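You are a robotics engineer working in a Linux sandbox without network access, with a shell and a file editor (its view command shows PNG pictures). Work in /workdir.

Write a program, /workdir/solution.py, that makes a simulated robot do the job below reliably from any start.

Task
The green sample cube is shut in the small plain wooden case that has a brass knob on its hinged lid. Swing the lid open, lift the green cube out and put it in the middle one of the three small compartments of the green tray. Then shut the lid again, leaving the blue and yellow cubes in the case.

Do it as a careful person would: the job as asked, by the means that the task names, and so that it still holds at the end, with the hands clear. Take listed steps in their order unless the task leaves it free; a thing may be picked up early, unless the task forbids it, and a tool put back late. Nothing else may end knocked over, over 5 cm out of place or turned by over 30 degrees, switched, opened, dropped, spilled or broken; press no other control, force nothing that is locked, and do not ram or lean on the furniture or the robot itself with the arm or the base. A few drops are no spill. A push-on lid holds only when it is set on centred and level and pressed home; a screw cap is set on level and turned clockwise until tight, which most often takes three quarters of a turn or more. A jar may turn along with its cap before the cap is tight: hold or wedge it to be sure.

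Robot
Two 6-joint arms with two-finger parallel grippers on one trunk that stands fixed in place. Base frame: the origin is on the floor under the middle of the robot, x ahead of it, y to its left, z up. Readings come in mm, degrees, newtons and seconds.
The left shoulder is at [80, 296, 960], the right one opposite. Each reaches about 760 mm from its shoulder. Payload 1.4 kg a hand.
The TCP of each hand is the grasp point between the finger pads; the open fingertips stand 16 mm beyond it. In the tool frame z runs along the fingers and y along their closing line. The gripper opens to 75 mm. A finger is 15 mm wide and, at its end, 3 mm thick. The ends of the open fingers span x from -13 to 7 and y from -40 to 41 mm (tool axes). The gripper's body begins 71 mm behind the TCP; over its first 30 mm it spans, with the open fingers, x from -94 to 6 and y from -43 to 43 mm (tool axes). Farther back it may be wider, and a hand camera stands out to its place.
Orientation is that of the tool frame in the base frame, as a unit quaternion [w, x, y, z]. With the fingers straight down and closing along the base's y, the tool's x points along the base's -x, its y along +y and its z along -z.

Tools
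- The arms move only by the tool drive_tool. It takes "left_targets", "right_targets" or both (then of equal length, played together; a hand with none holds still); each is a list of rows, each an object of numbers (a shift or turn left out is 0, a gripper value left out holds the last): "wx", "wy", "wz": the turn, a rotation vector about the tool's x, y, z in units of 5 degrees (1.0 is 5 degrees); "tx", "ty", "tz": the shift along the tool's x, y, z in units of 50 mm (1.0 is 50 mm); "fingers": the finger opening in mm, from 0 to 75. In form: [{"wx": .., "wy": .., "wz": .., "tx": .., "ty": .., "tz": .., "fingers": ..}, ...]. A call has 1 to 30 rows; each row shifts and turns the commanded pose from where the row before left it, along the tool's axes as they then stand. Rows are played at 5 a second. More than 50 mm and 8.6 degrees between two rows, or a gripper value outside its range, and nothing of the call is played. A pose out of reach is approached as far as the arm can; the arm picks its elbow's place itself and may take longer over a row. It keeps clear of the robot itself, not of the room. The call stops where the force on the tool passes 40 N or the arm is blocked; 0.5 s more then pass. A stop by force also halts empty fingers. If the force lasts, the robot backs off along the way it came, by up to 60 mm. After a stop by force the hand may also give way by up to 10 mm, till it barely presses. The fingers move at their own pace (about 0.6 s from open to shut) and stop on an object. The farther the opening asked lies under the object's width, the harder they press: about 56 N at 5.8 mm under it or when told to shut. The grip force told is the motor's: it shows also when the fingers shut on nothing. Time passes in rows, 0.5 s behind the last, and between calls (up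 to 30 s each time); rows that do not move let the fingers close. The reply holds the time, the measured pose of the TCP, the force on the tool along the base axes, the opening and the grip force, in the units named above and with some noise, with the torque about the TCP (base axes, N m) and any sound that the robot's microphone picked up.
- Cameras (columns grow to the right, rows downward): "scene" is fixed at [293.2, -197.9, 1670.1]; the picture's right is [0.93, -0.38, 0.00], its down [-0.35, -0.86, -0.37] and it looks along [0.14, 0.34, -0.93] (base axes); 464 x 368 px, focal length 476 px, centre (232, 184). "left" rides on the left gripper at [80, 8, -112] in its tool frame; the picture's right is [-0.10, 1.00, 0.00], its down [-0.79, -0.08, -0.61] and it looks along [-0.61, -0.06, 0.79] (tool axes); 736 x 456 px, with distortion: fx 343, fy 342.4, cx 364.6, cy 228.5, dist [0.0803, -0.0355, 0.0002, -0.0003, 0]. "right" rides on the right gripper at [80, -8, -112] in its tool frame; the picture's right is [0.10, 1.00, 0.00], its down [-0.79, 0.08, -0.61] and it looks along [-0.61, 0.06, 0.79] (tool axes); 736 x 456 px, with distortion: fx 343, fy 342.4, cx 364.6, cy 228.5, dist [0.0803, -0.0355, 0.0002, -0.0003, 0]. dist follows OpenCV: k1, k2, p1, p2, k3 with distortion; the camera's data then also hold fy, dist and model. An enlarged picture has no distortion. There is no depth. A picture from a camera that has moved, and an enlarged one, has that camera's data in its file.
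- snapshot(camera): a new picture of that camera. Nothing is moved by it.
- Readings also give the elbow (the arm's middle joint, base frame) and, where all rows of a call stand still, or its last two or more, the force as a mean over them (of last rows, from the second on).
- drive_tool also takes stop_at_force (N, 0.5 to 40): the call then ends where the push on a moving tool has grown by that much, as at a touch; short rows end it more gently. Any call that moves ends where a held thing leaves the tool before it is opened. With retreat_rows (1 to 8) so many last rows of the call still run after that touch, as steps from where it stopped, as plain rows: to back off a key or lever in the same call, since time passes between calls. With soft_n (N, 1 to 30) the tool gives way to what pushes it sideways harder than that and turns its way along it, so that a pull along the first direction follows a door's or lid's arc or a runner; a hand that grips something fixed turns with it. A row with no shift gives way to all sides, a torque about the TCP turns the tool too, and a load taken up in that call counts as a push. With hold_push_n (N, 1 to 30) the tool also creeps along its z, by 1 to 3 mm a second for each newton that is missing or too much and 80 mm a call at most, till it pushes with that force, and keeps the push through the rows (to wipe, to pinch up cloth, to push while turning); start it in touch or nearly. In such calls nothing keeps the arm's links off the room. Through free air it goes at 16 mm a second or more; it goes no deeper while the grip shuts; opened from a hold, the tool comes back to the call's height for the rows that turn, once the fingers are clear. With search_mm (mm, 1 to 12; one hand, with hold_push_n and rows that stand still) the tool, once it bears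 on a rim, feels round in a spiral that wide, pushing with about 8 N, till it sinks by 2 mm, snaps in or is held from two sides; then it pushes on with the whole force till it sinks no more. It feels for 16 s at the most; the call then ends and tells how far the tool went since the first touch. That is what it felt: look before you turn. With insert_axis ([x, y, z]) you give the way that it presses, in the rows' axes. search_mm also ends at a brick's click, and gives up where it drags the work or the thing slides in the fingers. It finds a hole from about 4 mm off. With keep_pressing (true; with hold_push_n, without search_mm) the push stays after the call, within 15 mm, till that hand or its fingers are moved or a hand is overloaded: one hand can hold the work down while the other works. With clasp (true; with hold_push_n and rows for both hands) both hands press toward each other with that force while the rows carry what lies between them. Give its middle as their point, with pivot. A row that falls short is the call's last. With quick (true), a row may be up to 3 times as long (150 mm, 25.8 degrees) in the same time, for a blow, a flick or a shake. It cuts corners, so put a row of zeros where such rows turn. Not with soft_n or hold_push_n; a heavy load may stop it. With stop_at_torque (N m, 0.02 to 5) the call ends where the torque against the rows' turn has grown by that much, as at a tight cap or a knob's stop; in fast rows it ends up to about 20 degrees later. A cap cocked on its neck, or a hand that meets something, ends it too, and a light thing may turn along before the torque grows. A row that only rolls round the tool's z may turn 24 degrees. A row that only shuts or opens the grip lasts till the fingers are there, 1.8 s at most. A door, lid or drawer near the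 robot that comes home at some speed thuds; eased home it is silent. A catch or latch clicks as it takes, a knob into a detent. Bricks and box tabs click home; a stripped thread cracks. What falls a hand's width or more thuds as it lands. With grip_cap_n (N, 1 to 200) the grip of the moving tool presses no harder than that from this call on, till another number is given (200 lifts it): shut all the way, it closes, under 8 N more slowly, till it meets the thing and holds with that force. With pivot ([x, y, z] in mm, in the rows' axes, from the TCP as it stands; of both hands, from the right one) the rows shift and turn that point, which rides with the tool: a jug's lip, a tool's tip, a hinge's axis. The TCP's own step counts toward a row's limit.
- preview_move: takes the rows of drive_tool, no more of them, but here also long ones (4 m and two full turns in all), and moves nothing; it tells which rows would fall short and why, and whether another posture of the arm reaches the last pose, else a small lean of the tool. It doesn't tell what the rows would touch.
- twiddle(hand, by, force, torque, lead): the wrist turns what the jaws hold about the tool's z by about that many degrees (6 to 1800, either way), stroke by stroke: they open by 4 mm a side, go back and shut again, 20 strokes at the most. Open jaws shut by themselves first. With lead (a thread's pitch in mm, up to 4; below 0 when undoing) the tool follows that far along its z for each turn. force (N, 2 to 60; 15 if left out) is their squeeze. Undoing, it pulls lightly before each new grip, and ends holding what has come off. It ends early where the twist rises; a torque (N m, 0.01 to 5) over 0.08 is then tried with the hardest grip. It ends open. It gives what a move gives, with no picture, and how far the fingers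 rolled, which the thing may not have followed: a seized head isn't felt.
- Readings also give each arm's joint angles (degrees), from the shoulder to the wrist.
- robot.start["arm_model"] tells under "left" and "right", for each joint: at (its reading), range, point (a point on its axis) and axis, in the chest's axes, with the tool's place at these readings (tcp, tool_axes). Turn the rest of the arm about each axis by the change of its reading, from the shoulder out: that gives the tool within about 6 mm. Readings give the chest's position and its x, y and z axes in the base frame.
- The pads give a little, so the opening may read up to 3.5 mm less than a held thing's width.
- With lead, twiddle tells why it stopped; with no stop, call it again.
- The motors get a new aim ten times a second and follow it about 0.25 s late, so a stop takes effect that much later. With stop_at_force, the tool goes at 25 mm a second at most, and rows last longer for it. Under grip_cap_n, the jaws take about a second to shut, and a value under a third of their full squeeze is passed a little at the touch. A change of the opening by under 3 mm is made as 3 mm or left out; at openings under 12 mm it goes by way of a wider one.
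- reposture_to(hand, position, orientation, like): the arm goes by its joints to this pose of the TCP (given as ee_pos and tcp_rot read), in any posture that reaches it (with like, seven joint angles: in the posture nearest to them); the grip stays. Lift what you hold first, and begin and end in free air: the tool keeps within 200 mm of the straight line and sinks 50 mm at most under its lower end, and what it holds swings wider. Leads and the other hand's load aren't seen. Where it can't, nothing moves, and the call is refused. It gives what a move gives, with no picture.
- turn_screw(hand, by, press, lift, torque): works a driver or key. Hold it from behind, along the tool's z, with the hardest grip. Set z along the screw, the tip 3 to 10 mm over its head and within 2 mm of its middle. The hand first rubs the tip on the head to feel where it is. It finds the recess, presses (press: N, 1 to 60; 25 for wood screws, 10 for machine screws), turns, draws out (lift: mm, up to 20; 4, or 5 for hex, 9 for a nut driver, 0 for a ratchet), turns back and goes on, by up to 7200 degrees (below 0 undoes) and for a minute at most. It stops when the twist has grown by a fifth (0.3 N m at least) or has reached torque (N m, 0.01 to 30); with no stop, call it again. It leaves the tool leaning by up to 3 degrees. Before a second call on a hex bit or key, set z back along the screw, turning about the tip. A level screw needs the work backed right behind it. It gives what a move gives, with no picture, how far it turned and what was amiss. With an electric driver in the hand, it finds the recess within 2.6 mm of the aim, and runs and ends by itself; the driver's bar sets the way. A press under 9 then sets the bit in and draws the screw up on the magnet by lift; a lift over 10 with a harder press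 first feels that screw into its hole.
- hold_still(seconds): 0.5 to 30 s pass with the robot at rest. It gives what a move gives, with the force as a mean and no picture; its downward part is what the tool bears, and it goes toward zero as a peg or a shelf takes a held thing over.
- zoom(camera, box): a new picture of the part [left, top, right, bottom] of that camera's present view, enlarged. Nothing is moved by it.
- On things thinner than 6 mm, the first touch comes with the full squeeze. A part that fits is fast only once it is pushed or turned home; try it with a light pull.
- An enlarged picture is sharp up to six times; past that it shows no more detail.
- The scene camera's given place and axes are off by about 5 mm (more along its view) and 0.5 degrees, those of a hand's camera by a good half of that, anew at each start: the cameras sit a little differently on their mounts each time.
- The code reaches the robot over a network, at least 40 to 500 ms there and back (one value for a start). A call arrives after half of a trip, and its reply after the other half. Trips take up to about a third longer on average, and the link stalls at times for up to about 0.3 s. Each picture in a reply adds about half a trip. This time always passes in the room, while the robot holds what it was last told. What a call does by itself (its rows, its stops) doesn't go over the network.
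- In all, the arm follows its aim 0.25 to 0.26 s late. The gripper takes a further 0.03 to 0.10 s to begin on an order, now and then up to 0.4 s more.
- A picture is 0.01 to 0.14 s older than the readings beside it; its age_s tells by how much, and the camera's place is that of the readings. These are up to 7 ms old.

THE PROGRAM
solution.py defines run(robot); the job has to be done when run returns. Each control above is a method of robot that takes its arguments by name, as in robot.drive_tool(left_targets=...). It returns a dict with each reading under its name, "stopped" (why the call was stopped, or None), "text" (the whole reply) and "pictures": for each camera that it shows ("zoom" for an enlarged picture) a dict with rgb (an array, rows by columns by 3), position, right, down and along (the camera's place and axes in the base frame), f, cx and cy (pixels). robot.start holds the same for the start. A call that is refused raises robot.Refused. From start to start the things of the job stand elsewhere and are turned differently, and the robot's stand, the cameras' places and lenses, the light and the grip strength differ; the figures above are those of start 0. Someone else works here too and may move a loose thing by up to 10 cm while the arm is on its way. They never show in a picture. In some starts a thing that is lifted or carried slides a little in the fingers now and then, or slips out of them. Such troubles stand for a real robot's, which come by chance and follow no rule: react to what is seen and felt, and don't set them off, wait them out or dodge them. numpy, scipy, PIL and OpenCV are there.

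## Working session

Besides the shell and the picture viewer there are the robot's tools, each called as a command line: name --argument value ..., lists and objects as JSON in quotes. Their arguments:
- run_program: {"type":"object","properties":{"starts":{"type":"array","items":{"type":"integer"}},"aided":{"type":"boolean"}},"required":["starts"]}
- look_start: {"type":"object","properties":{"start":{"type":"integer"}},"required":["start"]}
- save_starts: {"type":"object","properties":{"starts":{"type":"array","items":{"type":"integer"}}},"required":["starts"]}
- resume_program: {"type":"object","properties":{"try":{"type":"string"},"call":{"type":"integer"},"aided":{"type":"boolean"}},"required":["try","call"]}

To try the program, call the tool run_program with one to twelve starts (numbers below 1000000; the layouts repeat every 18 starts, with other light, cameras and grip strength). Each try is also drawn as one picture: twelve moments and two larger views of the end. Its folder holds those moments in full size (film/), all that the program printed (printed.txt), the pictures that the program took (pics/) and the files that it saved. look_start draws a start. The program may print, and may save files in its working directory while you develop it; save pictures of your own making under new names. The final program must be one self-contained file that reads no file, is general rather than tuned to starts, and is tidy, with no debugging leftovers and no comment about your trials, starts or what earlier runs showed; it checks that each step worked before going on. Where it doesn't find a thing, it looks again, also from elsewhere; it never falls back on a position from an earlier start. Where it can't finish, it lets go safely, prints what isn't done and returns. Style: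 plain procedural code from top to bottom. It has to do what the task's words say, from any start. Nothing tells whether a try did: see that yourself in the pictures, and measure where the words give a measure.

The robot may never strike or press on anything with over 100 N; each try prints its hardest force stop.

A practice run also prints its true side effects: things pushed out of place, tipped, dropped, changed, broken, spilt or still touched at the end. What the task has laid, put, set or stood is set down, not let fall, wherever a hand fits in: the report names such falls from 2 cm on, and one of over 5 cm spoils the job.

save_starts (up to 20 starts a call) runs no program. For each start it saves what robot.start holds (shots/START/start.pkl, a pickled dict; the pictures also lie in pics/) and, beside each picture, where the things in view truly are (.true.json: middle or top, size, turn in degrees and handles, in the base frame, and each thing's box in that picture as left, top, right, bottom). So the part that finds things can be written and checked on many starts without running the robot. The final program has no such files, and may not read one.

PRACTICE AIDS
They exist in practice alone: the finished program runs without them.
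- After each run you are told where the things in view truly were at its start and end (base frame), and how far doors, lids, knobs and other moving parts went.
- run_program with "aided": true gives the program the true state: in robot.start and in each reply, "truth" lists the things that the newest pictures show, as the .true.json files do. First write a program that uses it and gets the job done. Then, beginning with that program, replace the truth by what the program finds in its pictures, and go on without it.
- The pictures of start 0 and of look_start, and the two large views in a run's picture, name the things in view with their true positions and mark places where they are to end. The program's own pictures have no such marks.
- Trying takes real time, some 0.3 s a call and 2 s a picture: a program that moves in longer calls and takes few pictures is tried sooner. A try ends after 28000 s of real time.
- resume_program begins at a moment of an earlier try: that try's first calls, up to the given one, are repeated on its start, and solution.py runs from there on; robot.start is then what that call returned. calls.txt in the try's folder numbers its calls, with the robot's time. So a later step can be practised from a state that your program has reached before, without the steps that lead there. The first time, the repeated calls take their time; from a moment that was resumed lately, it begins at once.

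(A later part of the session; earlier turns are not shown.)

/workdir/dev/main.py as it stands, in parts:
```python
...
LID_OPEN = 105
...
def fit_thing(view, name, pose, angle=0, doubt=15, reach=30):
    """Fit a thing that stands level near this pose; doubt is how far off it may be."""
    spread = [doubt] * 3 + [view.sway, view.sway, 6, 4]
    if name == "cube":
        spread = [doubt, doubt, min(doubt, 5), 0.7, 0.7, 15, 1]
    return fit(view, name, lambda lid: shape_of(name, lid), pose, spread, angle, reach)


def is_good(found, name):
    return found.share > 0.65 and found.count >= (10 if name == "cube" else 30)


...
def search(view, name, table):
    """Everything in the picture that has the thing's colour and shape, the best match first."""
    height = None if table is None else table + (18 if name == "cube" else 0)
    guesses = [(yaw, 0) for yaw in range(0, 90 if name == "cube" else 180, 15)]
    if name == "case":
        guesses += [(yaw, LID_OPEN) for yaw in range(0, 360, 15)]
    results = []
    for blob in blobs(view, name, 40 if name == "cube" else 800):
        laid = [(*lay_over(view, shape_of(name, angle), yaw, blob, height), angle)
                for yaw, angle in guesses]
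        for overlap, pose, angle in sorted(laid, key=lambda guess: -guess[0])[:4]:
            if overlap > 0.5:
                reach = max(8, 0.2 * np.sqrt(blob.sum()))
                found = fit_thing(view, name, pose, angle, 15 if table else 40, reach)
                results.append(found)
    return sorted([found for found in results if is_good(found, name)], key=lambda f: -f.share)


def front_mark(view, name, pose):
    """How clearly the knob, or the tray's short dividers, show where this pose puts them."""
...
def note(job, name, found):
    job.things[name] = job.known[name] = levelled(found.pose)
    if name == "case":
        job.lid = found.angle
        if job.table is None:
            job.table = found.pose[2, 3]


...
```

```bash
cd /workdir; cat dev/harness.py; cat dev/t5.py; cat dev/tr.py; cat dev/mont.py; ls runs
```

```text
# ======== development harness
import time as _time, pickle as _pickle, traceback as _tb
np.set_printoptions(precision=1,suppress=True,linewidth=220)
_D=SimpleNamespace(f=None,t=0,n=0,job=None,truth=None,depth=0,last=None)
def _log(*a):
    print('%6.1f'%_D.t,' '*_D.depth,*a,file=_D.f,flush=True)
def _ps(T): return '%s yaw %.1f'%(T[:3,3],yaw_of(T))
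def _wrap(name,after=None,before=None):
    f=globals()[name]
    def g(*a,**k):
        if before: before(*a,**k)
        _D.depth+=bool(before); t=_time.process_time()
        try: r=f(*a,**k)
        finally: _D.depth-=bool(before)
        if after: after(r,_time.process_time()-t,*a,**k)
        return r
    globals()[name]=g
def _draw(view,name,found):
    im=np.clip(view.rgb-4,0,255).astype(np.uint8); im[view.hidden>0]=im[view.hidden>0]//2+np.uint8([60,0,60])
    if found is not None:
        parts=shape_of(name,found.angle); w,n=outline(view,parts,found.pose)
        for p in project(view,apply(found.pose,w@np.vstack(parts))): cv2.circle(im,tuple(np.round(p).astype(int)),1,(255,0,0),-1)
    _D.n+=1; cv2.putText(im,'%s t=%.0f'%(name,_D.t),(5,im.shape[0]-8),0,.6,(255,255,0),2); cv2.imwrite('d%02d.jpg'%_D.n,im[...,::-1]); return _D.n
def _reg(r,dt,job,arm,view,name,found):
    _log('see',name,'same' if r else 'MOVED',_ps(found.pose),'lid %.1f n %d share %.2f'%(found.angle,found.count,found.share),'twist',spin_of(arm.twist),'offset',arm.offset,'img',_draw(view,name,found),'' if arm.held is None else ('held',arm.held[:3,3],spin_of(arm.held)))
_wrap('register',_reg)
_wrap('sight',lambda r,dt,job,arm,view,name: r=='unseen' and _log('UNSEEN',name,'img',_draw(view,name,None)))
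_wrap('find_in_scene',lambda r,dt,job,whole,name:_log('scene',name,r and _ps(job.things[name]),'lid %.1f cpu %.1f'%(job.lid,dt)))
_wrap('move',lambda r,dt,job,arm,poses,step=30:_log('move',arm.side[0],'ok' if r else 'FAILED',poses[-1][:3,3],len(poses),'err',hand_pose(arm)[:3,3]-poses[-1][:3,3],'q',arm.angles.round(),'F',_D.last[arm.side+'_wrist_force'],'open',arm.opening))
_wrap('set_fingers',lambda r,dt,job,arm,o,**k:o==0 and _log('grip',arm.opening))
_wrap('travel',lambda r,dt,job,arm,goal,*a:(not r or dt>1.5) and _log('travel',r and 'ok' or 'FAILED',goal[:3,3],'cpu %.1f'%dt))
_wrap('plan_swing',lambda r,dt,job:_log('plan',r.arm.side,r.heading,r.tilt,'cpu %.1f'%dt))
_wrap('plan_carry',lambda r,dt,*a:_log('plan',r and (r.arm.side,r.tilt,r.opening),'cpu %.1f'%dt))
for _n in ['survey','swing_lid','take_knob','follow_arc','take_cube','put_cube','scan','park']:
    _wrap(_n,(lambda n:lambda r,dt,*a,**k:r is False and _log(n,'FAILED'))(_n),(lambda n:lambda *a,**k:n!='park' and _log('>>',n))(_n))
class _Spy:
    def __init__(s,r): s._r=r; s.start=r.start; s.Refused=r.Refused
    def __getattr__(s,n):
        f=getattr(s._r,n)
        def g(**k):
            r=f(**k); _D.t=r.get('t',_D.t)
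            if n=='drive_tool':
                _D.last=r
                extra=[l for l in r['text'].split('\n') if ':' not in l[:42] or not l.startswith(('left','right','chest','t:'))]
                if r['stopped'] or extra: _log('TEXT',r['stopped'],extra)
            if n=='snapshot' and r.get('truth'):
                _log('   truth',[(t['name'][-8:],t.get('centre'),t.get('now',t.get('yaw'))) for t in r['truth'] if t['name'] in('cube case','cube case lid','compartment tray')])
            return r
        return g
_run=run
def run(robot):
    _D.f=open('dbg.txt','w')
    try: _run(_Spy(robot))
    except Exception: _log(_tb.format_exc()); print('EXC',_tb.format_exc()[-300:])
from main import *; from tr import truth,start; import os,time
np.set_printoptions(precision=1,suppress=True,linewidth=220)
for s in sorted(int(x) for x in os.listdir('/workdir/shots')):
    d=start(s);T=truth(s); v=make_view(d['pictures']['scene'],colour_cast(d['pictures']['scene'])); t=time.time()
    out=[s,np.array(colour_cast(d['pictures']['scene']))*100]; table=None
    for name,k in (('case','cube case'),('tray','compartment tray'),('cube',None)):
        r=search(v,name,table)
        if not r: out+=[name,'--']; continue
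        f=r[0]
        if k:
            m=[front_mark(v,name,p) for p in (f.pose,f.pose@turn('z',180))]; face_forward(v,name,f,None)
            out+=[name,f.pose[:3,3]-[*T[k]['centre'][:2],750],'%.1f lid %.0f sh %.2f mark %.2f %.2f'%(yaw_of(f.pose),f.angle,f.share,max(m),min(m))]
            table=table or f.pose[2,3]
        else: out+=[name,[(x.pose[:2,3].round(),is_inlay(SimpleNamespace(things={}),v,x)) for x in r[:1]]]
    print(*out,'%.1fs'%(time.time()-t))
import json,pickle,sys,numpy as np,os
def truth(s):
    T={}
    for c in ['scene','left','right']:
        for t in json.load(open(f'/workdir/shots/{s}/pics/000_{c}.true.json'))['things']:
            T.setdefault(t['name'],t)
    return T
def start(s): return pickle.load(open(f'/workdir/shots/{s}/start.pkl','rb'))
if __name__=='__main__':
  for s in sorted(int(x) for x in os.listdir('/workdir/shots')):
    T=truth(s); d=start(s)
    l=T['cube case lid'];c=T['cube case'];t=T['compartment tray'];g=T.get("tray's small middle compartment")
    print(s,'case',c['centre'],c['size'],c['yaw'],'knob',l['handles'],'piv',l['pivot'],l['axis'],l['shut_open'],'| tray',t['centre'],t['size'],t['yaw'],g and (g['top'],g['size']), [k for k in T if k not in ('cube case lid','cube case','compartment tray',"tray's small middle compartment")])
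    print('    ',d['left_ee_pos'],d['right_ee_pos'],d['chest position'],d['pictures']['scene']['position'],d['pictures']['scene']['f'],d['pictures']['left']['f'])
import sys,cv2,numpy as np
out=sys.argv[1]; cols=int(sys.argv[2]); W=int(sys.argv[3]); fs=sys.argv[4:]
ims=[]
for f in fs:
    im=cv2.imread(f); h=int(W*0.62)
    s=min(W/im.shape[1],h/im.shape[0]); im=cv2.resize(im,None,fx=s,fy=s,interpolation=cv2.INTER_AREA if s<1 else cv2.INTER_CUBIC)
    c=np.zeros((h,W,3),np.uint8); c[:im.shape[0],:im.shape[1]]=im[:h,:W]
    p=f.split('/'); cv2.putText(c,(p[1] if len(p)>2 else '')+' '+p[-1][:-4],(3,14),0,0.45,(0,0,255),1); ims.append(c)
while len(ims)%cols: ims.append(np.zeros_like(ims[0]))
cv2.imwrite(out,np.vstack([np.hstack(ims[i:i+cols]) for i in range(0,len(ims),cols)]))
003_start1
004_start0
005_start0
006_start1
006_start2
006_start3
006_start4
007_start2
007_start7
```

```bash
cd /workdir; cat -n dev/main.py | sed -n 900,960p; ls runs/005_start0 runs/005_start0/film; cat runs/005_start0/printed.txt | tail -20
```

```text
   900	        if not (travel(job, arm, above, 20) and holds_cube(arm)):
   901	            return False
   902	        seen = sight(job, arm, hand_view(job, arm), name)
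   903	        if seen == "there":
   904	            above = raised(set_down_pose(job.things[name] @ spot, down[1], plan.tilt, arm.held), 42)
   905	            if settle(job, arm, above, 3) and check(job, arm, name):
   906	                break
   907	        elif seen == "unseen":
   908	            find_in_scene(job, scene_view(job), name)
   909	    else:
   910	        return False
   911	    pose = set_down_pose(job.things[name] @ spot, down[1], plan.tilt, arm.held)
   912	    if not (holds_cube(arm) and settle(job, arm, raised(pose, 15), 3)):
   913	        return False
   914	    settle(job, arm, raised(pose, -0.5))
   915	    set_fingers(job, arm, 40)
   916	    arm.held = None
   917	    return move(job, arm, [raised(pose, 70)], 10)
   918	
   919	
   920	def move_cube(job):
   921	    plan = plan_carry(job, job.things["tray"] @ COMPARTMENT, job.arms.values())
   922	    if plan is None:
   923	        raise RuntimeError("no hand reaches both the cube and the compartment")
   924	    if take_cube(job, plan) and put_cube(job, plan, "tray", COMPARTMENT):
   925	        job.cube_out = "placed"
   926	    plan.arm.held = None
   927	
   928	
   929	def cube_is_placed(job):
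   930	    if "cube" not in job.things:
   931	        return False
   932	    x, y, z = between(job.things["tray"] @ COMPARTMENT, job.things["cube"])[:3, 3]
   933	    return abs(x) < COMPARTMENT_HALF[0] - 10 and abs(y) < COMPARTMENT_HALF[1] - 10 and z < 28
   934	
   935	
   936	# ---------------------------------------------------------------- the job
   937	
   938	
   939	def run(robot):
   940	    start = robot.start
   941	    job = SimpleNamespace(robot=robot, things={}, known={}, table=None, lid=0, cube_out=None,
   942	                          arms={side: make_arm(start, side) for side in ("left", "right")},
   943	                          casts={camera: colour_cast(picture) for camera, picture in start["pictures"].items()})
   944	    for arm in job.arms.values():
   945	        hand_view(job, arm, start["pictures"][arm.side])
   946	    for _ in range(12):
   947	        survey(job)
   948	        if cube_is_placed(job):
   949	            if job.lid < 6:
   950	                print("Done: the green cube is in its compartment and the lid is shut.")
   951	                return
   952	            swing_lid(job, open_it=False)
   953	        elif "cube" in job.things:
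   954	            move_cube(job)
   955	        elif job.lid < 20:
   956	            swing_lid(job, open_it=True)
   957	    print("Not done")
runs/005_start0:
calls.txt
film
film.png
log.pkl
pics
printed.txt
solution.py

runs/005_start0/film:
00_0s.png
01_5s.png
02_5s.png
03_11s.png
04_17s.png
05_17s.png
06_24s.png
07_24s.png
08_31s.png
09_36s.png
10_36s.png
11_36s.png
 t 9.0 err [-4.8 -0.2 -0.4] [ 0.1  0.3 -0.2] F [-6.9, 1.2, 1.3] open 44.9 0.0 q [6.1, 30.6, 0.0, 112.1, -4.6, 73.1, -17.7] None []
 t 10.1 err [ 3.3 -0.5  2.4] [-0.2 -0.5 -0. ] F [-3.2, 0.4, 1.2] open 44.9 0.0 q [6.0, 31.3, 0.0, 110.7, -5.0, 73.1, -17.4] None []
 t 11.1 err [ 2.  -0.7  1.8] [-0.1 -0.1 -0.1] F [-0.6, 0.5, 1.7] open 44.9 0.0 q [6.1, 31.2, 0.0, 110.7, -4.6, 73.2, -17.5] None []
  truth [('cube case lid', [540.0, 171.0, 802.0], -0.0, None, '', None), ('cube case', [540.0, 170.0, 774.0], None, -180.0, '', 0)]
grip 0 17.2 11.8 [-1.6, 0.6, 2.7] None
  truth [('cube case lid', [540.0, 172.0, 802.0], -0.0, None, '', None), ('cube case', [540.0, 171.0, 774.0], None, 180.0, '', 0)]
 t 17.5 err [ 0.6  5.  -8.5] [0.5 0.3 1. ] F [-0.9, 2.1, -0.2] open 17.2 11.5 q [16.5, 27.4, 0.0, 109.2, 0.5, 96.7, -25.5] None []
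  truth [('cube case lid', [540.0, 167.0, 820.0], 18.0, None, '', None), ('cube', [540.0, 170.0, 770.0], None, -90.0, [30.0, 30.0, 30.0], 0), ('cube case', [540.0, 171.0, 774.0], None, 180.0, '', 0), ('cube', [492.0, 193.0, 770.0], None, -90.0, [30.0, 30.0, 30.0], 0), ('cube', [588.0, 192.0, 770.0], None, -90.0, [30.0, 30.0, 30.0], 0), ('cube', [492.0, 148.0, 770.0], None, -90.0, [30.0, 30.0, 30.0], 0)]
 t 20.8 err [-4.3 -2.1  3.2] [-0.4  0.5 -0.8] F [1.3, 0.5, 0.0] open 17.2 11.7 q [28.3, 27.7, 0.0, 103.2, 6.7, 116.1, -35.5] None []
  truth [('cube case lid', [536.0, 145.0, 846.0], 49.2, None, '', None), ('cube', [536.0, 168.0, 770.0], None, -91.0, [30.0, 30.0, 30.0], 0), ('cube case', [536.0, 168.0, 774.0], None, 179.0, '', 0), ('cube', [488.0, 146.0, 770.0], None, -91.0, [30.0, 30.0, 30.0], 0), ('cube', [488.0, 191.0, 770.0], None, -91.0, [30.0, 30.0, 30.0], 0), ('cube', [584.0, 146.0, 770.0], None, -91.0, [30.0, 30.0, 30.0], 0), ('cube', [585.0, 190.0, 770.0], None, -91.0, [30.0, 30.0, 30.0], 0), ('cube', [692.0, -238.0, 765.0], None, -77.0, [30.0, 30.0, 30.0], 0)]
 t 24.0 err [-1.2  1.2  4.4] [ 0.5 -0.3  0.5] F [-7.7, 7.9, 2.2] open 17.2 11.9 q [38.9, 38.7, 0.0, 92.6, 8.5, 137.7, -50.9] None []
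  truth [('cube case lid', [541.0, 118.0, 858.0], 76.4, None, '', None), ('cube', [541.0, 167.0, 770.0], None, -90.0, [30.0, 30.0, 30.0], 0), ('cube', [493.0, 145.0, 770.0], None, -90.0, [30.0, 30.0, 30.0], 0), ('cube case', [541.0, 167.0, 774.0], None, 180.0, '', 0), ('cube', [589.0, 144.0, 770.0], None, -90.0, [30.0, 30.0, 30.0], 0), ('cube', [493.0, 189.0, 770.0], None, -90.0, [30.0, 30.0, 30.0], 0), ('cube', [589.0, 189.0, 770.0], None, -90.0, [30.0, 30.0, 30.0], 0), ('cube', [692.0, -238.0, 765.0], None, -77.0, [30.0, 30.0, 30.0], 0)]
 t 27.3 err [ 1.6 -1.1  6.9] [-0. -1. -0.] F [-6.3, 7.0, 4.2] open 17.2 11.8 q [43.7, 47.4, 0.0, 86.1, 5.4, 147.2, -65.2] None []
  truth [('cube case lid', [544.0, 95.0, 858.0], 97.2, None, '', None), ('cube', [543.0, 165.0, 770.0], None, -89.0, [30.0, 30.0, 30.0], 0), ('cube', [495.0, 142.0, 770.0], None, -89.0, [30.0, 30.0, 30.0], 0), ('cube', [591.0, 144.0, 770.0], None, -89.0, [30.0, 30.0, 30.0], 0), ('cube case', [543.0, 165.0, 774.0], None, -179.0, '', 0), ('cube', [494.0, 187.0, 770.0], None, -89.0, [30.0, 30.0, 30.0], 0), ('cube', [590.0, 188.0, 770.0], None, -89.0, [30.0, 30.0, 30.0], 0), ('cube', [692.0, -238.0, 765.0], None, -77.0, [30.0, 30.0, 30.0], 0)]
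grip 45 45.2 0.2 [0.4, -1.0, 0.4] None
 t 31.6 err [ 62.   22.4 -25.5] [ 0.6 -0.9  0.8] F [2.5, -3.7, -0.7] open 45.2 0.1 q [43.9, 47.1, 0.0, 86.5, 5.6, 146.8, -65.2] None []
  truth [('cube case lid', [544.0, 91.0, 857.0], 100.9, None, '', None), ('cube', [543.0, 165.0, 770.0], None, -89.0, [30.0, 30.0, 30.0], 0), ('cube', [495.0, 142.0, 770.0], None, -89.0, [30.0, 30.0, 30.0], 0), ('cube', [591.0, 144.0, 770.0], None, -89.0, [30.0, 30.0, 30.0], 0), ('cube case', [543.0, 165.0, 774.0], None, -179.0, '', 0), ('cube', [494.0, 186.0, 770.0], None, -89.0, [30.0, 30.0, 30.0], 0), ('cube', [590.0, 188.0, 770.0], None, -89.0, [30.0, 30.0, 30.0], 0), ('cube', [692.0, -238.0, 765.0], None, -77.0, [30.0, 30.0, 30.0], 0)]
 t 33.8 err [ 104.  -103.4  -73.1] [ 73.8 -20.3 -54.8] F [1.8, -0.8, -0.7] open 75.0 0.0 q [43.9, 47.1, 0.0, 86.7, 5.7, 146.6, -65.2] None []
 t 34.9 err [   4.  -113.5   -3. ] [ 67.7 -27.  -61.4] F [1.9, -0.8, -1.8] open 75.0 0.0 q [43.9, 47.1, 0.0, 86.8, 5.7, 146.6, -65.2] None []
  truth [('cube case lid', [544.0, 91.0, 857.0], 101.0, None, '', None), ('cube', [543.0, 165.0, 770.0], None, -89.0, [30.0, 30.0, 30.0], 0), ('cube', [495.0, 142.0, 770.0], None, -89.0, [30.0, 30.0, 30.0], 0), ('cube', [591.0, 144.0, 770.0], None, -89.0, [30.0, 30.0, 30.0], 0), ('cube case', [543.0, 165.0, 774.0], None, -179.0, '', 0), ('cube', [494.0, 186.0, 770.0], None, -89.0, [30.0, 30.0, 30.0], 0), ('cube', [590.0, 188.0, 770.0], None, -89.0, [30.0, 30.0, 30.0], 0), ('cube', [692.0, -238.0, 765.0], None, -77.0, [30.0, 30.0, 30.0], 0)]
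```

View /workdir/start0/pics/000_scene.png

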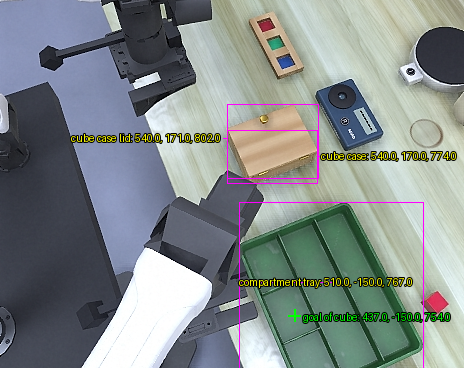

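```bash
cd /workdir; python - <<'E'
s=open('dev/main.py').read()
s=s.replace("""    spread = [doubt] * 3 + [view.sway, view.sway, 6, 4]
""","""    spread = [doubt] * 3 + [view.sway, view.sway, 6, 4 if angle > 2 else 0.001]
""")
s=s.replace("""        for overlap, pose, angle in sorted(laid, key=lambda guess: -guess[0])[:4]:
            if overlap > 0.5:
                reach = max(8, 0.2 * np.sqrt(blob.sum()))
                found = fit_thing(view, name, pose, angle, 15 if table else 40, reach)
                results.append(found)
    return sorted([found for found in results if is_good(found, name)], key=lambda f: -f.share)
""","""        reach = max(8, 0.2 * np.sqrt(blob.sum()))
        fits = [fit_thing(view, name, pose, angle, 15 if table else 40, reach)
                for overlap, pose, angle in sorted(laid, key=lambda guess: -guess[0])[:4]
                if overlap > 0.5 and pose[2, 3] > 300]
        results += sorted(fits, key=lambda found: found.share)[-1:]
    return sorted([found for found in results if is_good(found, name)], key=lambda f: -f.share)
""")
s=s.replace("job.lid = found.angle\n","job.lid = np.clip(found.angle, 0, LID_OPEN)\n")
open('dev/main.py','w').write(s)
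E
cd dev; python t5.py | cut -c1-200 | head -40; cd ..; cat dev/main.py dev/harness.py > solution.py
```

```text
0 [-5.2  7.4] case [-4.7  9.5 -2.5] 0.3 lid -0 sh 0.97 mark 0.34 -0.09 tray [-6.3  7.7  2.6] 0.1 lid 0 sh 0.97 mark 0.22 -0.11 cube -- 0.5s
1 [ 1.1 -1.5] case [-3.2 -1.8  4.4] 0.8 lid -0 sh 0.99 mark 0.38 -0.10 tray [-0.1 -2.4  4.5] 0.5 lid 0 sh 1.00 mark 0.50 -0.10 cube -- 0.4s
2 [ 2.5 -3.7] case [ 6.1 -1.2 -3.7] 0.0 lid 0 sh 1.00 mark 0.34 -0.09 tray [ 4.5 -3.   4.2] 0.1 lid 0 sh 1.00 mark 0.20 -0.11 cube -- 0.5s
3 [-0.8 -4. ] case [ 1.6  2.  -0.2] -0.4 lid -0 sh 1.00 mark 0.32 -0.10 tray [-0.2  2.1  3.2] -0.4 lid 0 sh 1.00 mark 0.50 -0.11 cube -- 0.4s
4 [ 0.2 -2.7] case [ 1.6  2.1 -0.6] -0.2 lid -0 sh 1.00 mark 0.33 -0.10 tray [0.3 1.4 0.7] -0.1 lid 0 sh 0.92 mark 0.42 -0.11 cube -- 0.6s
5 [-2.3  2.3] case [1.3 7.1 3.7] -0.0 lid -0 sh 0.98 mark 0.33 -0.12 tray [ 1.7  7.8 -8.3] -0.0 lid 0 sh 0.92 mark 0.74 -0.11 cube -- 0.4s
6 [-2.1  4.1] case [-0.8  2.   7.2] -0.6 lid -0 sh 0.94 mark 0.26 -0.09 tray [-1.2  0.   9.1] 0.4 lid 0 sh 1.00 mark 0.08 -0.11 cube -- 0.5s
7 [-2.4  2.6] case [ 3.6  2.1 -0.3] 0.0 lid -0 sh 1.00 mark 0.37 -0.11 tray [3.  1.8 0.7] -0.1 lid 0 sh 1.00 mark 0.70 -0.11 cube -- 0.3s
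8 [ 2.  -3.9] case [-3.9 -2.7  5.8] 0.1 lid -0 sh 1.00 mark 0.33 -0.10 tray [-3.4 -3.1  7.4] 0.1 lid 0 sh 1.00 mark 0.62 -0.12 cube -- 0.6s
9 [-0.1 -0.7] case [ 7.9 -2.7  0.8] 0.1 lid -0 sh 0.95 mark 0.39 -0.11 tray [ 8.  -2.7  4.8] -0.0 lid 0 sh 1.00 mark 0.74 -0.11 cube -- 0.6s
10 [0.4 0.2] case [ 2.3 -2.  -1.4] -0.2 lid -0 sh 1.00 mark 0.37 -0.11 tray [ 1.1 -2.1  2.5] -0.2 lid 0 sh 1.00 mark 0.64 -0.11 cube -- 0.6s
11 [-2.  -2.6] case [-7.7  5.3 -1.8] -0.0 lid -0 sh 1.00 mark 0.33 -0.10 tray [-7.5  5.2 -0.4] 0.1 lid 0 sh 1.00 mark 0.57 -0.11 cube -- 0.4s
12 [ 1. -1.] case [-0.8  6.2 -4.8] 0.3 lid -0 sh 1.00 mark 0.30 -0.10 tray [-0.3  5.5 -3.4] 0.1 lid 0 sh 1.00 mark 0.16 -0.11 cube -- 0.5s
13 [-2.8  5.7] case [-1.   4.5  1.3] 0.2 lid -0 sh 1.00 mark 0.29 -0.10 tray [0.3 4.5 1.4] 0.3 lid 0 sh 1.00 mark 0.15 -0.11 cube -- 0.6s
14 [-1.7 -1.2] case [1.8 3.4 6. ] -0.0 lid -0 sh 0.99 mark 0.29 -0.12 tray [ 2.4  4.  -1.1] -0.2 lid 0 sh 1.00 mark 0.93 -0.11 cube -- 0.4s
15 [-3.7  2.1] case [-4.8  0.9  6.6] -0.3 lid -0 sh 1.00 mark 0.34 -0.10 tray [-6.4  1.  10. ] -0.3 lid 0 sh 1.00 mark 0.55 -0.12 cube -- 0.4s
16 [-1.3 -2.6] case [ 5.6  4.8 -1.4] 0.5 lid -0 sh 0.98 mark 0.38 -0.11 tray [ 7.7  4.7 -1.1] 0.4 lid 0 sh 1.00 mark 0.63 -0.11 cube -- 0.6s
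17 [-1.   5.1] case [ -2.7   0.9 -10.4] 0.0 lid -0 sh 1.00 mark 0.29 -0.10 tray [ -2.4  -2.3 -13.5] 0.0 lid 0 sh 0.84 mark 0.19 -0.11 cube -- 0.4s
18 [ 2.9 -1. ] case [-6.7  8.5 -3.5] -0.5 lid -0 sh 1.00 mark 0.30 -0.10 tray [-7.8  8.9 -4. ] -0.1 lid 0 sh 0.99 mark 0.24 -0.11 cube -- 0.6s
19 [-3.2  1.6] case [-7.5 -1.6 -1.1] 0.3 lid -0 sh 1.00 mark 0.39 -0.11 tray [-6.9 -1.7  2.4] 0.1 lid 0 sh 1.00 mark 0.89 -0.11 cube -- 0.6s
20 [-2.3  3.2] case [7.3 4.9 1. ] 0.1 lid -0 sh 0.97 mark 0.34 -0.11 tray [7.  5.2 2.5] -0.0 lid 0 sh 1.00 mark 0.70 -0.11 cube -- 0.5s
21 [1.9 1.7] case [0.8 2.5 1.2] 1.9 lid -0 sh 0.91 mark 0.27 -0.09 tray [ 1.9 -0.1  2.8] 0.8 lid 0 sh 1.00 mark 0.09 -0.10 cube -- 0.5s
22 [-5.4  4.4] case [ 5.6 -6.4 -1.5] 0.4 lid -0 sh 1.00 mark 0.29 -0.10 tray [ 7.3 -6.6  3.9] 0.2 lid 0 sh 1.00 mark 0.20 -0.11 cube -- 0.5s
23 [-3.4  5.6] case [11.3  0.6  0.1] -0.1 lid -0 sh 1.00 mark 0.33 -0.11 tray [11.5  0.7  2.8] 0.0 lid 0 sh 1.00 mark 0.18 -0.11 cube -- 0.2s
24 [ 3.  -4.3] case [2.3 5.5 6.4] -0.3 lid -0 sh 1.00 mark 0.32 -0.11 tray [1.5 6.  7.1] -0.2 lid 0 sh 1.00 mark 0.25 -0.11 cube -- 0.2s
25 [-0.2  2.9] case [ -4.6  -9.7 -12.4] 0.7 lid -0 sh 1.00 mark 0.33 -0.10 tray [ -2.2 -10.   -8.2] 0.5 lid 0 sh 1.00 mark 0.15 -0.11 cube -- 0.3s
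26 [-0.7  4.8] case [ 5.6  4.  10. ] 0.1 lid -0 sh 1.00 mark 0.31 -0.12 tray [ 4.7  3.8 -1.5] -0.1 lid 0 sh 0.85 mark 0.26 -0.11 cube -- 0.2s
27 [-3.8  2. ] case [ 2.2  1.9 -5.5] -0.2 lid -0 sh 1.00 mark 0.27 -0.10 tray [2.5 1.1 1. ] -0.0 lid 0 sh 1.00 mark 0.16 -0.11 cube -- 0.3s
28 [-5.1 -1.3] case [ 6.4 -6.7 -4.7] -0.7 lid -0 sh 1.00 mark 0.30 -0.11 tray [ 4.3 -7.1 -5.9] -0.3 lid 0 sh 0.94 mark 0.70 -0.11 cube -- 0.3s
29 [ 1.2 -2. ] case [11.4 -1.1  2.4] -0.2 lid -0 sh 1.00 mark 0.36 -0.12 tray [10.1 -0.5  2.9] -0.2 lid 0 sh 1.00 mark 0.79 -0.11 cube -- 0.4s
30 [-0.2  7.8] case [ 8.1  0.8 -6.5] 0.3 lid -0 sh 0.97 mark 0.12 -0.10 tray [ 9.1 -3.6  2.4] 0.1 lid 0 sh 1.00 mark 0.49 -0.11 cube -- 0.2s
31 [-5.7  3. ] case [13.6 -0.1 -6.6] 0.2 lid -0 sh 1.00 mark 0.36 -0.11 tray [13.7  0.  -4.3] 0.1 lid 0 sh 1.00 mark 0.51 -0.11 cube -- 0.2s
32 [-6.4  2.3] case [ -7.2   4.  -12.1] -0.2 lid -0 sh 1.00 mark 0.37 -0.11 tray [-9.3  2.9 -3.3] 0.2 lid 0 sh 0.90 mark 0.81 -0.11 cube -- 0.3s
33 [-4.5  0.3] case [-1.3 -5.2 -4.5] -0.5 lid -0 sh 0.99 mark 0.18 -0.13 tray [-3.2 -6.8 -9.2] -0.4 lid 0 sh 1.00 mark 0.56 -0.11 cube -- 0.2s
34 [ 6.7 -5.3] case [2.3 3.1 1.4] 0.2 lid -0 sh 1.00 mark 0.39 -0.11 tray [2.7 3.3 1.5] 0.1 lid 0 sh 1.00 mark 0.72 -0.11 cube -- 0.3s
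35 [-14.   12.2] case [ 0.3 -5.4 -9.4] -0.5 lid -0 sh 1.00 mark 0.31 -0.11 tray [-2.8 -5.5 -7.2] -0.5 lid 0 sh 1.00 mark 0.60 -0.11 cube -- 0.3s
5003 [-0.7 -1.8] case [-4.2 -7.3 -3.4] 0.4 lid -0 sh 0.99 mark 0.28 -0.10 tray [-1.9 -8.7  2.7] 0.6 lid 0 sh 1.00 mark 0.17 -0.11 cube -- 0.3s
777777 [-1.4  2.5] case [ 3.7  9.7 -9.2] 0.1 lid 0 sh 0.79 mark 0.32 -0.09 tray [-0.7  5.4  3.1] 0.1 lid 0 sh 0.94 mark 0.22 -0.10 cube -- 0.3s
```

run_program --starts '[0]' --aided true

```text
start 0: the program ran to its end; ended at 112 s after 57 calls; force stops 0; side effects: none; picture: runs/008_start0/film.png
truly, at the start (base frame, mm): cube case lid middle [540.0, 171.0, 802.0], turned to -0.0 degrees (shut 0.0, open 105.0); tray's small middle compartment top [437.0, -150.0, 754.0], turned -90.0 degrees; cube case middle [540.0, 170.0, 774.0], turned -180.0 degrees; compartment tray middle [510.0, -150.0, 767.0], turned -90.0 degrees
truly, at the end (base frame, mm): cube case lid middle [544.0, 89.0, 856.0], turned to 105.0 degrees (shut 0.0, open 105.0); cube middle [542.0, 167.0, 770.0], turned -88.0 degrees; tray's small middle compartment top [437.0, -150.0, 754.0], turned -90.0 degrees; cube middle [493.0, 188.0, 770.0], turned -88.0 degrees; cube middle [624.0, -458.0, 765.0], turned -87.0 degrees; cube middle [624.0, -419.0, 765.0], turned -90.0 degrees; cube middle [626.0, -497.0, 765.0], turned -87.0 degrees; cube middle [626.0, -381.0, 765.0], turned -96.0 degrees; cube middle [494.0, 144.0, 770.0], turned -88.0 degrees
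truly, parts that move: cube case lid turns from 0 (shut) to 105 (open) degrees: -0 at the start, -0 to 105 on the way, 105 at the end; read key slides from 0 (shut) to 2 (open) mm: -0 at the start, -0 to -0 on the way, -0 at the end; turntable key slides from 0 (shut) to 2 (open) mm: -0 at the start, -0 to -0 on the way, -0 at the end
EXC py(robot))
         ~~~~^^^^^^^^^^^^^
  File "solution.py", line 954, in run
    move_cube(job)
    ~~~~~~~~~^^^^^
  File "solution.py", line 923, in move_cube
    raise RuntimeError("no hand reaches both the cube and the compartment")
RuntimeError: no hand reaches both the cube and the compartment
```

```bash
cd /workdir; cat runs/008_start0/dbg.txt | cut -c1-260; ls runs/008_start0
```

```text
   0.0  >> survey
   2.2    TEXT None ["left joints allow a turn about the tool's z of: [80.0, -170.0]"]
   2.2    move l ok [ 270.   470.1 1008.8] 1 err [-1.9 -0.8 -3. ] q [-37.   0.  98.  75.  84. -37.] F [-2.5, -2.9, -2.6] open 75.0
   5.1    TEXT None ["right joints allow a turn about the tool's z of: [170.0, -80.0]"]
   5.1    move r ok [ 270.  -469.9 1008.8] 1 err [-2.  -0.8 -2.1] q [-37.   0.  97.  75.  84. -37.] F [-3.3, 4.2, -3.6] open 75.0
   5.1      truth [('case lid', [540.0, 171.0, 802.0], -0.0)]
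   5.1   scene case [535.6 180.6 745.2] yaw 0.1 lid 0.0 cpu 0.3
   5.1   scene tray [ 503.8 -142.   752.1] yaw -0.0 lid 0.0 cpu 0.2
   5.1  >> swing_lid
   5.1   plan left -30 72 cpu 0.6
   5.1   >> take_knob
   9.0    TEXT None ["left joints allow a turn about the tool's z of: [80.0, -170.0]"]
  12.0    TEXT None ["left joints allow a turn about the tool's z of: [90.0, -140.0]"]
  12.0    move l ok [463.2 264.2 907.8] 1 err [ 0.1 -0.8  0.4] q [ -1.   7. 122.  10.  68. -23.] F [-3.2, 1.1, 2.6] open 75.0
  12.0       truth [('case lid', [540.0, 171.0, 802.0], -0.0), ('ube case', [540.0, 170.0, 774.0], -180.0), ('ent tray', [510.0, -150.0, 767.0], -90.0)]
  12.0    see case same [535.6 180.6 745.2] yaw 0.1 lid -0.0 n 107 share 1.00 twist [-1.2  1.6  0.7] offset [-6.5 16.5 -4.7] img 1 
  14.2    TEXT None ["left joints allow a turn about the tool's z of: [90.0, -140.0]"]
  16.4    TEXT None ["left joints allow a turn about the tool's z of: [100.0, -140.0]"]
  16.4    move l ok [509.2 237.7 854.8] 1 err [-2.6 -0.5 -1.9] q [  6.  22. 116.  -1.  74. -19.] F [-4.7, 1.6, 0.7] open 46.1
  16.4       truth [('case lid', [540.0, 171.0, 802.0], -0.0), ('ube case', [540.0, 170.0, 774.0], -180.0), ('ent tray', [510.0, -150.0, 767.0], -90.0)]
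  16.4    see case same [535.6 180.6 745.2] yaw 0.1 lid -0.0 n 141 share 1.00 twist [-1.1  1.7  0.7] offset [-5.6 15.6 -5. ] img 2 
  19.3    TEXT None ["left joints allow a turn about the tool's z of: [100.0, -140.0]"]
  19.3    move l ok [530.6 225.4 818. ] 1 err [-1.1  0.1 -0. ] q [  7.  31. 113.  -8.  75. -18.] F [-3.5, 0.6, 1.7] open 46.1
  19.3       truth [('case lid', [540.0, 171.0, 802.0], -0.0), ('ube case', [540.0, 170.0, 774.0], 180.0), ('ent tray', [510.0, -150.0, 767.0], -90.0)]
  19.3    see case same [535.6 180.6 745.2] yaw 0.1 lid -0.0 n 160 share 0.92 twist [-1.5  1.5  1.4] offset [-6.7 14.8 -6.4] img 3 
  23.2    TEXT None ["left joints allow a turn about the tool's z of: [100.0, -140.0]"]
  23.2    grip 17.1
  23.2   >> follow_arc
  26.6    TEXT None ["left joints allow a turn about the tool's z of: [80.0, -150.0]"]
  26.6    move l ok [530.3 191.6 873.9] 12 err [-1.   2.7 -1.5] q [ 23.  27. 107.   3. 107. -32.] F [-4.0, 2.9, -0.8] open 17.1
  29.9    TEXT None ["left joints allow a turn about the tool's z of: [70.0, -170.0]"]
  29.9    move l ok [530.2 131.6 899.8] 12 err [-2.1  2.   0.8] q [ 37.  37.  94.   8. 136. -48.] F [-5.4, 6.0, 0.3] open 17.1
  33.2    TEXT None ["left joints allow a turn about the tool's z of: [50.0, -190.0]"]
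  33.2    move l ok [530.2  77.7 891. ] 12 err [ 0.2 -0.5  2.5] q [ 45.  51.  84.   4. 152. -69.] F [-1.3, -0.1, 2.3] open 17.1
  34.5   TEXT None ["left joints allow a turn about the tool's z of: [50.0, -190.0]"]
  37.0   TEXT None ["left joints allow a turn about the tool's z of: [60.0, -170.0]"]
  37.0   move l ok [473.6  23.4 915.5] 2 err [ 0.1 -0.2 -4.9] q [ 54.  52.  74.  28. 156. -52.] F [-0.2, 2.5, -1.7] open 46.1
  37.0  >> survey
  42.1    TEXT None ["left joints allow a turn about the tool's z of: [80.0, -160.0]"]
  42.1    move l ok [ 270.   470.1 1008.8] 2 err [-1.2 -1.1 -1.5] q [-34.  -2.  98.  74.  85. -35.] F [-2.2, -3.1, -3.2] open 46.1
  42.1      truth [('case lid', [544.0, 89.0, 856.0], 105.0)]
  42.1   scene case [536.8 176.7 747.7] yaw 1.8 lid 105.0 cpu 0.5
  42.1   scene tray [ 503.8 -142.   752.1] yaw -0.0 lid 105.0 cpu 0.3
  42.1   scene cube False lid 105.0 cpu 0.1
  42.1   >> scan
  45.8    TEXT None ["left joints allow a turn about the tool's z of: [80.0, -160.0]"]
  48.5    TEXT None ["left joints allow a turn about the tool's z of: [150.0, -90.0]"]
  48.5    move l ok [ 360.   150.1 1008.8] 1 err [-0.4  0.4 -2.3] q [ 30.   9.  88.  66. 102.  27.] F [-5.1, 3.4, -3.5] open 75.0
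  48.5       truth [('case lid', [544.0, 89.0, 856.0], 105.0), ('ube case', [542.0, 167.0, 774.0], -178.0), ('ent tray', [510.0, -150.0, 767.0], -90.0)]
  48.5    see cube MOVED [533.6 174.2 761.6] yaw 1.8 lid 0.0 n 18 share 0.69 twist [-1.5  1.5  1.4] offset [-6.7 14.8 -6.4] img 4 
  52.1     TEXT None ["left joints allow a turn about the tool's z of: [80.0, -160.0]"]
  52.1     move l ok [ 270.   470.1 1008.8] 1 err [ 0.4  0.2 -1.6] q [-34.  -2.  98.  74.  85. -34.] F [-2.8, -3.3, -3.5] open 75.0
  52.1  plan ('left', 45, 54) cpu 1.6
  52.1  >> take_cube
  54.8   TEXT None ["left joints allow a turn about the tool's z of: [80.0, -160.0]"]
  59.0   TEXT None ["left joints allow a turn about the tool's z of: [20.0, -70.0]"]
  59.0   move l ok [531.9 227.7 888.1] 1 err [-0.9  0.6  0.8] q [  0.  49.  58.  71.  46. -89.] F [-11.3, -0.9, -1.5] open 75.0
  59.0      truth [('case lid', [544.0, 89.0, 856.0], 105.0), ('ube case', [542.0, 167.0, 774.0], -178.0), ('ent tray', [510.0, -150.0, 767.0], -90.0)]
  59.0   see case same [536.8 176.7 747.7] yaw 1.8 lid 105.1 n 179 share 0.88 twist [0.6 1.5 1.7] offset [-5.5 13.9 -1.7] img 5 
  59.0   see cube same [533.6 174.2 761.6] yaw 0.8 lid 0.0 n 29 share 0.91 twist [0.6 1.5 1.7] offset [-8.9 16.1 -3.9] img 6 
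  62.1   TEXT None ["left joints allow a turn about the tool's z of: [20.0, -70.0]"]
  64.3   TEXT None ["left joints allow a turn about the tool's z of: [30.0, -210.0]"]
  64.3   move l ok [533.5 178.2 818.6] 1 err [ 0.4 -1.2  1.7] q [  6.  53.  67.  53.  45. -82.] F [1.0, 0.1, 1.5] open 54.0
  64.3      truth [('case lid', [544.0, 89.0, 856.0], 105.0), ('ube case', [542.0, 167.0, 774.0], -178.0), ('ent tray', [510.0, -150.0, 767.0], -90.0)]
  64.3   see case same [536.8 176.7 747.7] yaw 1.8 lid 106.1 n 209 share 0.94 twist [0.8 1.7 1.6] offset [-5.5 14.3 -2.8] img 7 
  64.3   UNSEEN cube img 8
  64.3  take_cube FAILED
  64.3  >> survey
  69.5    TEXT None ["left joints allow a turn about the tool's z of: [80.0, -160.0]"]
  69.5    move l ok [ 270.   470.1 1008.8] 1 err [ 1.3 -0.6 -0.5] q [-35.  -2.  98.  74.  82. -36.] F [-1.0, -3.4, -3.2] open 54.0
  69.5      truth [('case lid', [544.0, 89.0, 856.0], 105.0)]
  69.5   scene case [536.8 176.7 747.7] yaw 1.7 lid 105.0 cpu 0.4
  69.5   scene tray [ 503.8 -142.   752.1] yaw -0.0 lid 105.0 cpu 0.2
  69.5   scene cube False lid 105.0 cpu 0.1
  69.5   >> scan
  73.3    TEXT None ["left joints allow a turn about the tool's z of: [80.0, -160.0]"]
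  76.0    TEXT None ["left joints allow a turn about the tool's z of: [150.0, -90.0]"]
  76.0    move l ok [ 360.   150.1 1008.8] 1 err [ 1.1 -1.9 -2.9] q [30.  7. 90. 63. 99. 26.] F [-3.9, 3.7, -3.4] open 75.0
  76.0       truth [('case lid', [544.0, 89.0, 856.0], 105.0), ('ube case', [542.0, 167.0, 774.0], -178.0), ('ent tray', [510.0, -150.0, 767.0], -90.0)]
  76.0    UNSEEN cube img 9
  79.6     TEXT None ["left joints allow a turn about the tool's z of: [80.0, -160.0]"]
  79.6     move l ok [ 270.   470.1 1008.8] 1 err [-0.4 -0.1 -1.6] q [-35.  -2.  98.  74.  82. -36.] F [-2.2, -3.1, -0.2] open 75.0
  80.7    TEXT None ["right joints allow a turn about the tool's z of: [170.0, -80.0]"]
  83.5    TEXT None ["right joints allow a turn about the tool's z of: [90.0, -150.0]"]
  83.5    move r ok [ 360.  -149.9 1008.8] 1 err [-2.3  1.  -2.4] q [28.  6. 92. 65. 99. 27.] F [-5.3, -4.8, -3.7] open 75.0
  83.5       truth [('case lid', [544.0, 89.0, 856.0], 105.0), ('ent tray', [510.0, -150.0, 767.0], -90.0), ('ube case', [542.0, 167.0, 774.0], -178.0)]
  83.5    UNSEEN cube img 10
  86.9     TEXT None ["right joints allow a turn about the tool's z of: [170.0, -80.0]"]
  86.9     move r ok [ 270.  -469.9 1008.8] 1 err [-1.3  0.  -2.1] q [-37.   0.  97.  75.  84. -37.] F [-2.9, 3.5, -3.3] open 75.0
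  88.0    TEXT None ["left joints allow a turn about the tool's z of: [80.0, -160.0]"]
  91.2    TEXT None ["left joints allow a turn about the tool's z of: [130.0, -110.0]"]
  91.2    move l ok [ 390.    50.1 1008.8] 1 err [-0.7  0.3 -1.4] q [39. 25. 67. 66. 93.  7.] F [-4.6, 5.6, -3.8] open 75.0
  91.2       truth [('case lid', [544.0, 89.0, 856.0], 105.0), ('ube case', [542.0, 167.0, 774.0], -178.0), ('ent tray', [510.0, -150.0, 767.0], -90.0)]
  91.2    UNSEEN cube img 11
  95.2     TEXT None ["left joints allow a turn about the tool's z of: [80.0, -160.0]"]
  95.2     move l ok [ 270.   470.1 1008.8] 1 err [ 0.8  0.4 -2.3] q [-35.  -1.  98.  74.  82. -36.] F [-2.5, -4.1, -3.8] open 75.0
  96.2    TEXT None ["right joints allow a turn about the tool's z of: [170.0, -80.0]"]
  99.6    TEXT None ["right joints allow a turn about the tool's z of: [110.0, -130.0]"]
  99.6    move r ok [ 390.   -49.9 1008.8] 1 err [-1.4 -0.1 -1.9] q [38. 23. 70. 67. 92.  7.] F [-7.0, -6.1, -4.4] open 75.0
  99.6       truth [('case lid', [544.0, 89.0, 856.0], 105.0), ('ent tray', [510.0, -150.0, 767.0], -90.0), ('ube case', [542.0, 167.0, 774.0], -178.0)]
  99.6    UNSEEN cube img 12
 103.4     TEXT None ["right joints allow a turn about the tool's z of: [170.0, -80.0]"]
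 103.4     move r ok [ 270.  -469.9 1008.8] 1 err [-2.6  1.  -4.1] q [-37.   0.  98.  75.  84. -37.] F [-3.6, 2.6, -3.1] open 75.0
 104.5    TEXT None ["left joints allow a turn about the tool's z of: [80.0, -160.0]"]
 107.6    TEXT None ["left joints allow a turn about the tool's z of: [80.0, -160.0]"]
 107.6    move l ok [ 310.   180.1 1008.8] 1 err [ 0.1  0.  -1.9] q [ 26.  -5. 102.  64.  78. -34.] F [-3.0, 1.9, -2.3] open 75.0
 107.6       truth [('case lid', [544.0, 89.0, 856.0], 105.0), ('ube case', [542.0, 167.0, 774.0], -178.0), ('ent tray', [510.0, -150.0, 767.0], -90.0)]
 107.6    see cube MOVED [1262.   -21.5  764.7] yaw 31.8 lid 0.0 n 10 share 0.83 twist [0.8 1.7 1.6] offset [-5.5 14.3 -2.8] img 13 
 111.7     TEXT None ["left joints allow a turn about the tool's z of: [80.0, -160.0]"]
 111.7     move l ok [ 270.   470.1 1008.8] 1 err [-0.   0.4 -2.4] q [-35.  -1.  98.  74.  83. -36.] F [0.7, -0.3, -1.4] open 75.0
 111.7  plan None cpu 0.9
 111.7  Traceback (most recent call last):
  File "solution.py", line 1011, in run
    try: _run(_Spy(robot))
         ~~~~^^^^^^^^^^^^^
  File "solution.py", line 954, in run
    move_cube(job)
    ~~~~~~~~~^^^^^
  File "solution.py", line 923, in move_cube
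    raise RuntimeError("no hand reaches both the cube and the compartment")
RuntimeError: no hand reaches both the cube and the compartment

calls.txt
d01.jpg
d02.jpg
d03.jpg
d04.jpg
d05.jpg
d06.jpg
d07.jpg
d08.jpg
d09.jpg
d10.jpg
d11.jpg
d12.jpg
d13.jpg
dbg.txt
film
film.png
pics
printed.txt
solution.py
```

View /workdir/runs/008_start0/film.png

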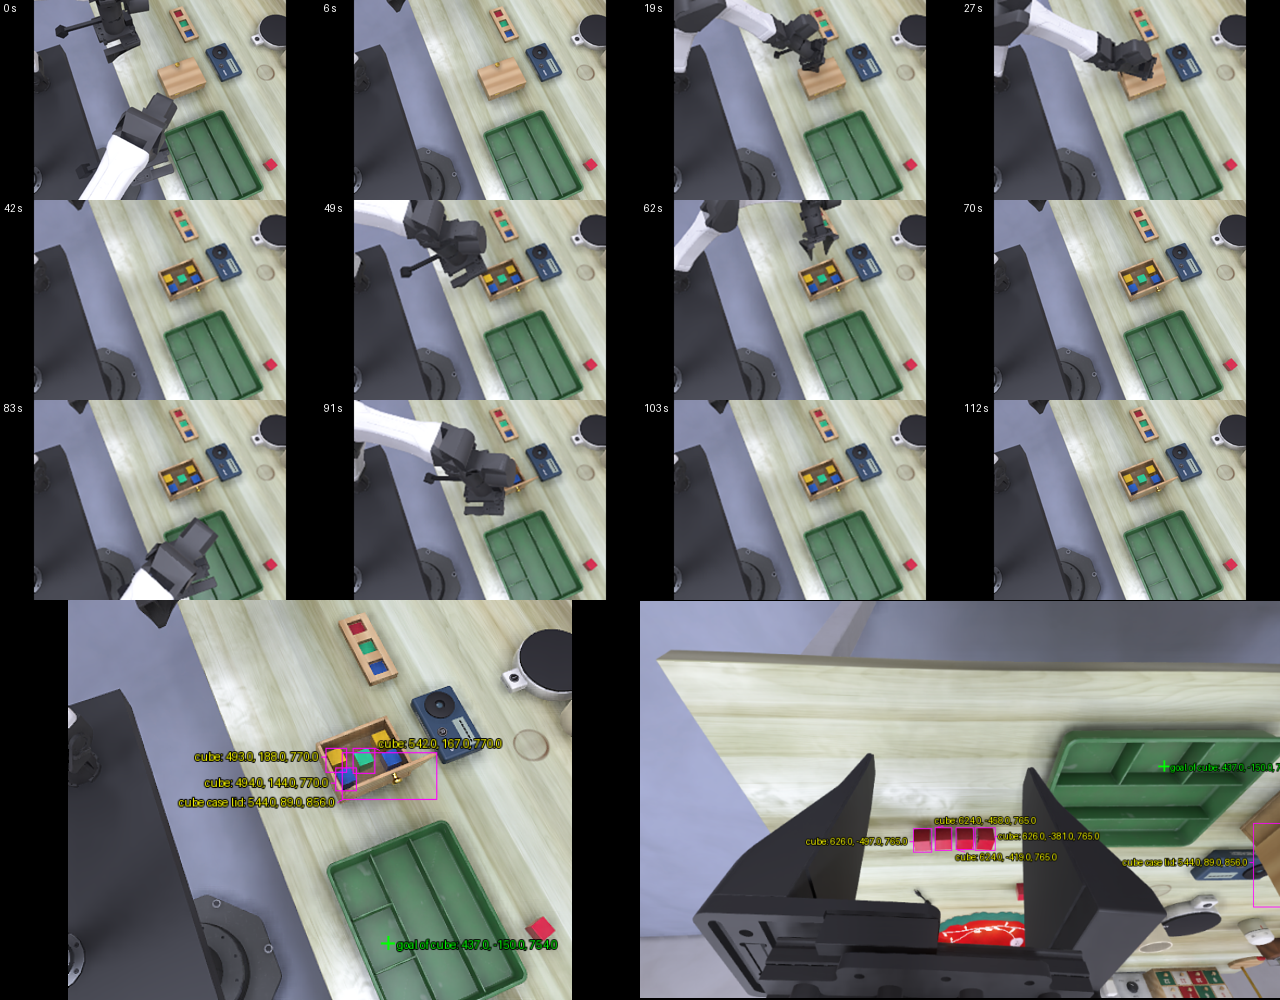

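```bash
cd /workdir; ls runs/008_start0/pics | head -80 | tr '\n' ' '; python dev/mont.py /tmp/m.png 3 620 runs/008_start0/d0[3-9].jpg runs/008_start0/d13.jpg
```

```text
000_left.json 000_left.png 000_right.json 000_right.png 000_scene.json 000_scene.png 004_scene.json 004_scene.png 005_zoom.json 005_zoom.png 006_zoom.json 006_zoom.png 010_left.json 010_left.png 013_left.json 013_left.png 016_left.json 016_left.png 027_scene.json 027_scene.png 028_zoom.json 028_zoom.png 029_zoom.json 029_zoom.png 033_left.json 033_left.png 038_left.json 038_left.png 042_left.json 042_left.png 045_scene.json 045_scene.png 046_zoom.json 046_zoom.png 047_zoom.json 047_zoom.png 051_left.json 051_left.png 056_right.json 056_right.png 061_left.json 061_left.png 066_right.json 066_right.png 071_left.json 071_left.png 
```

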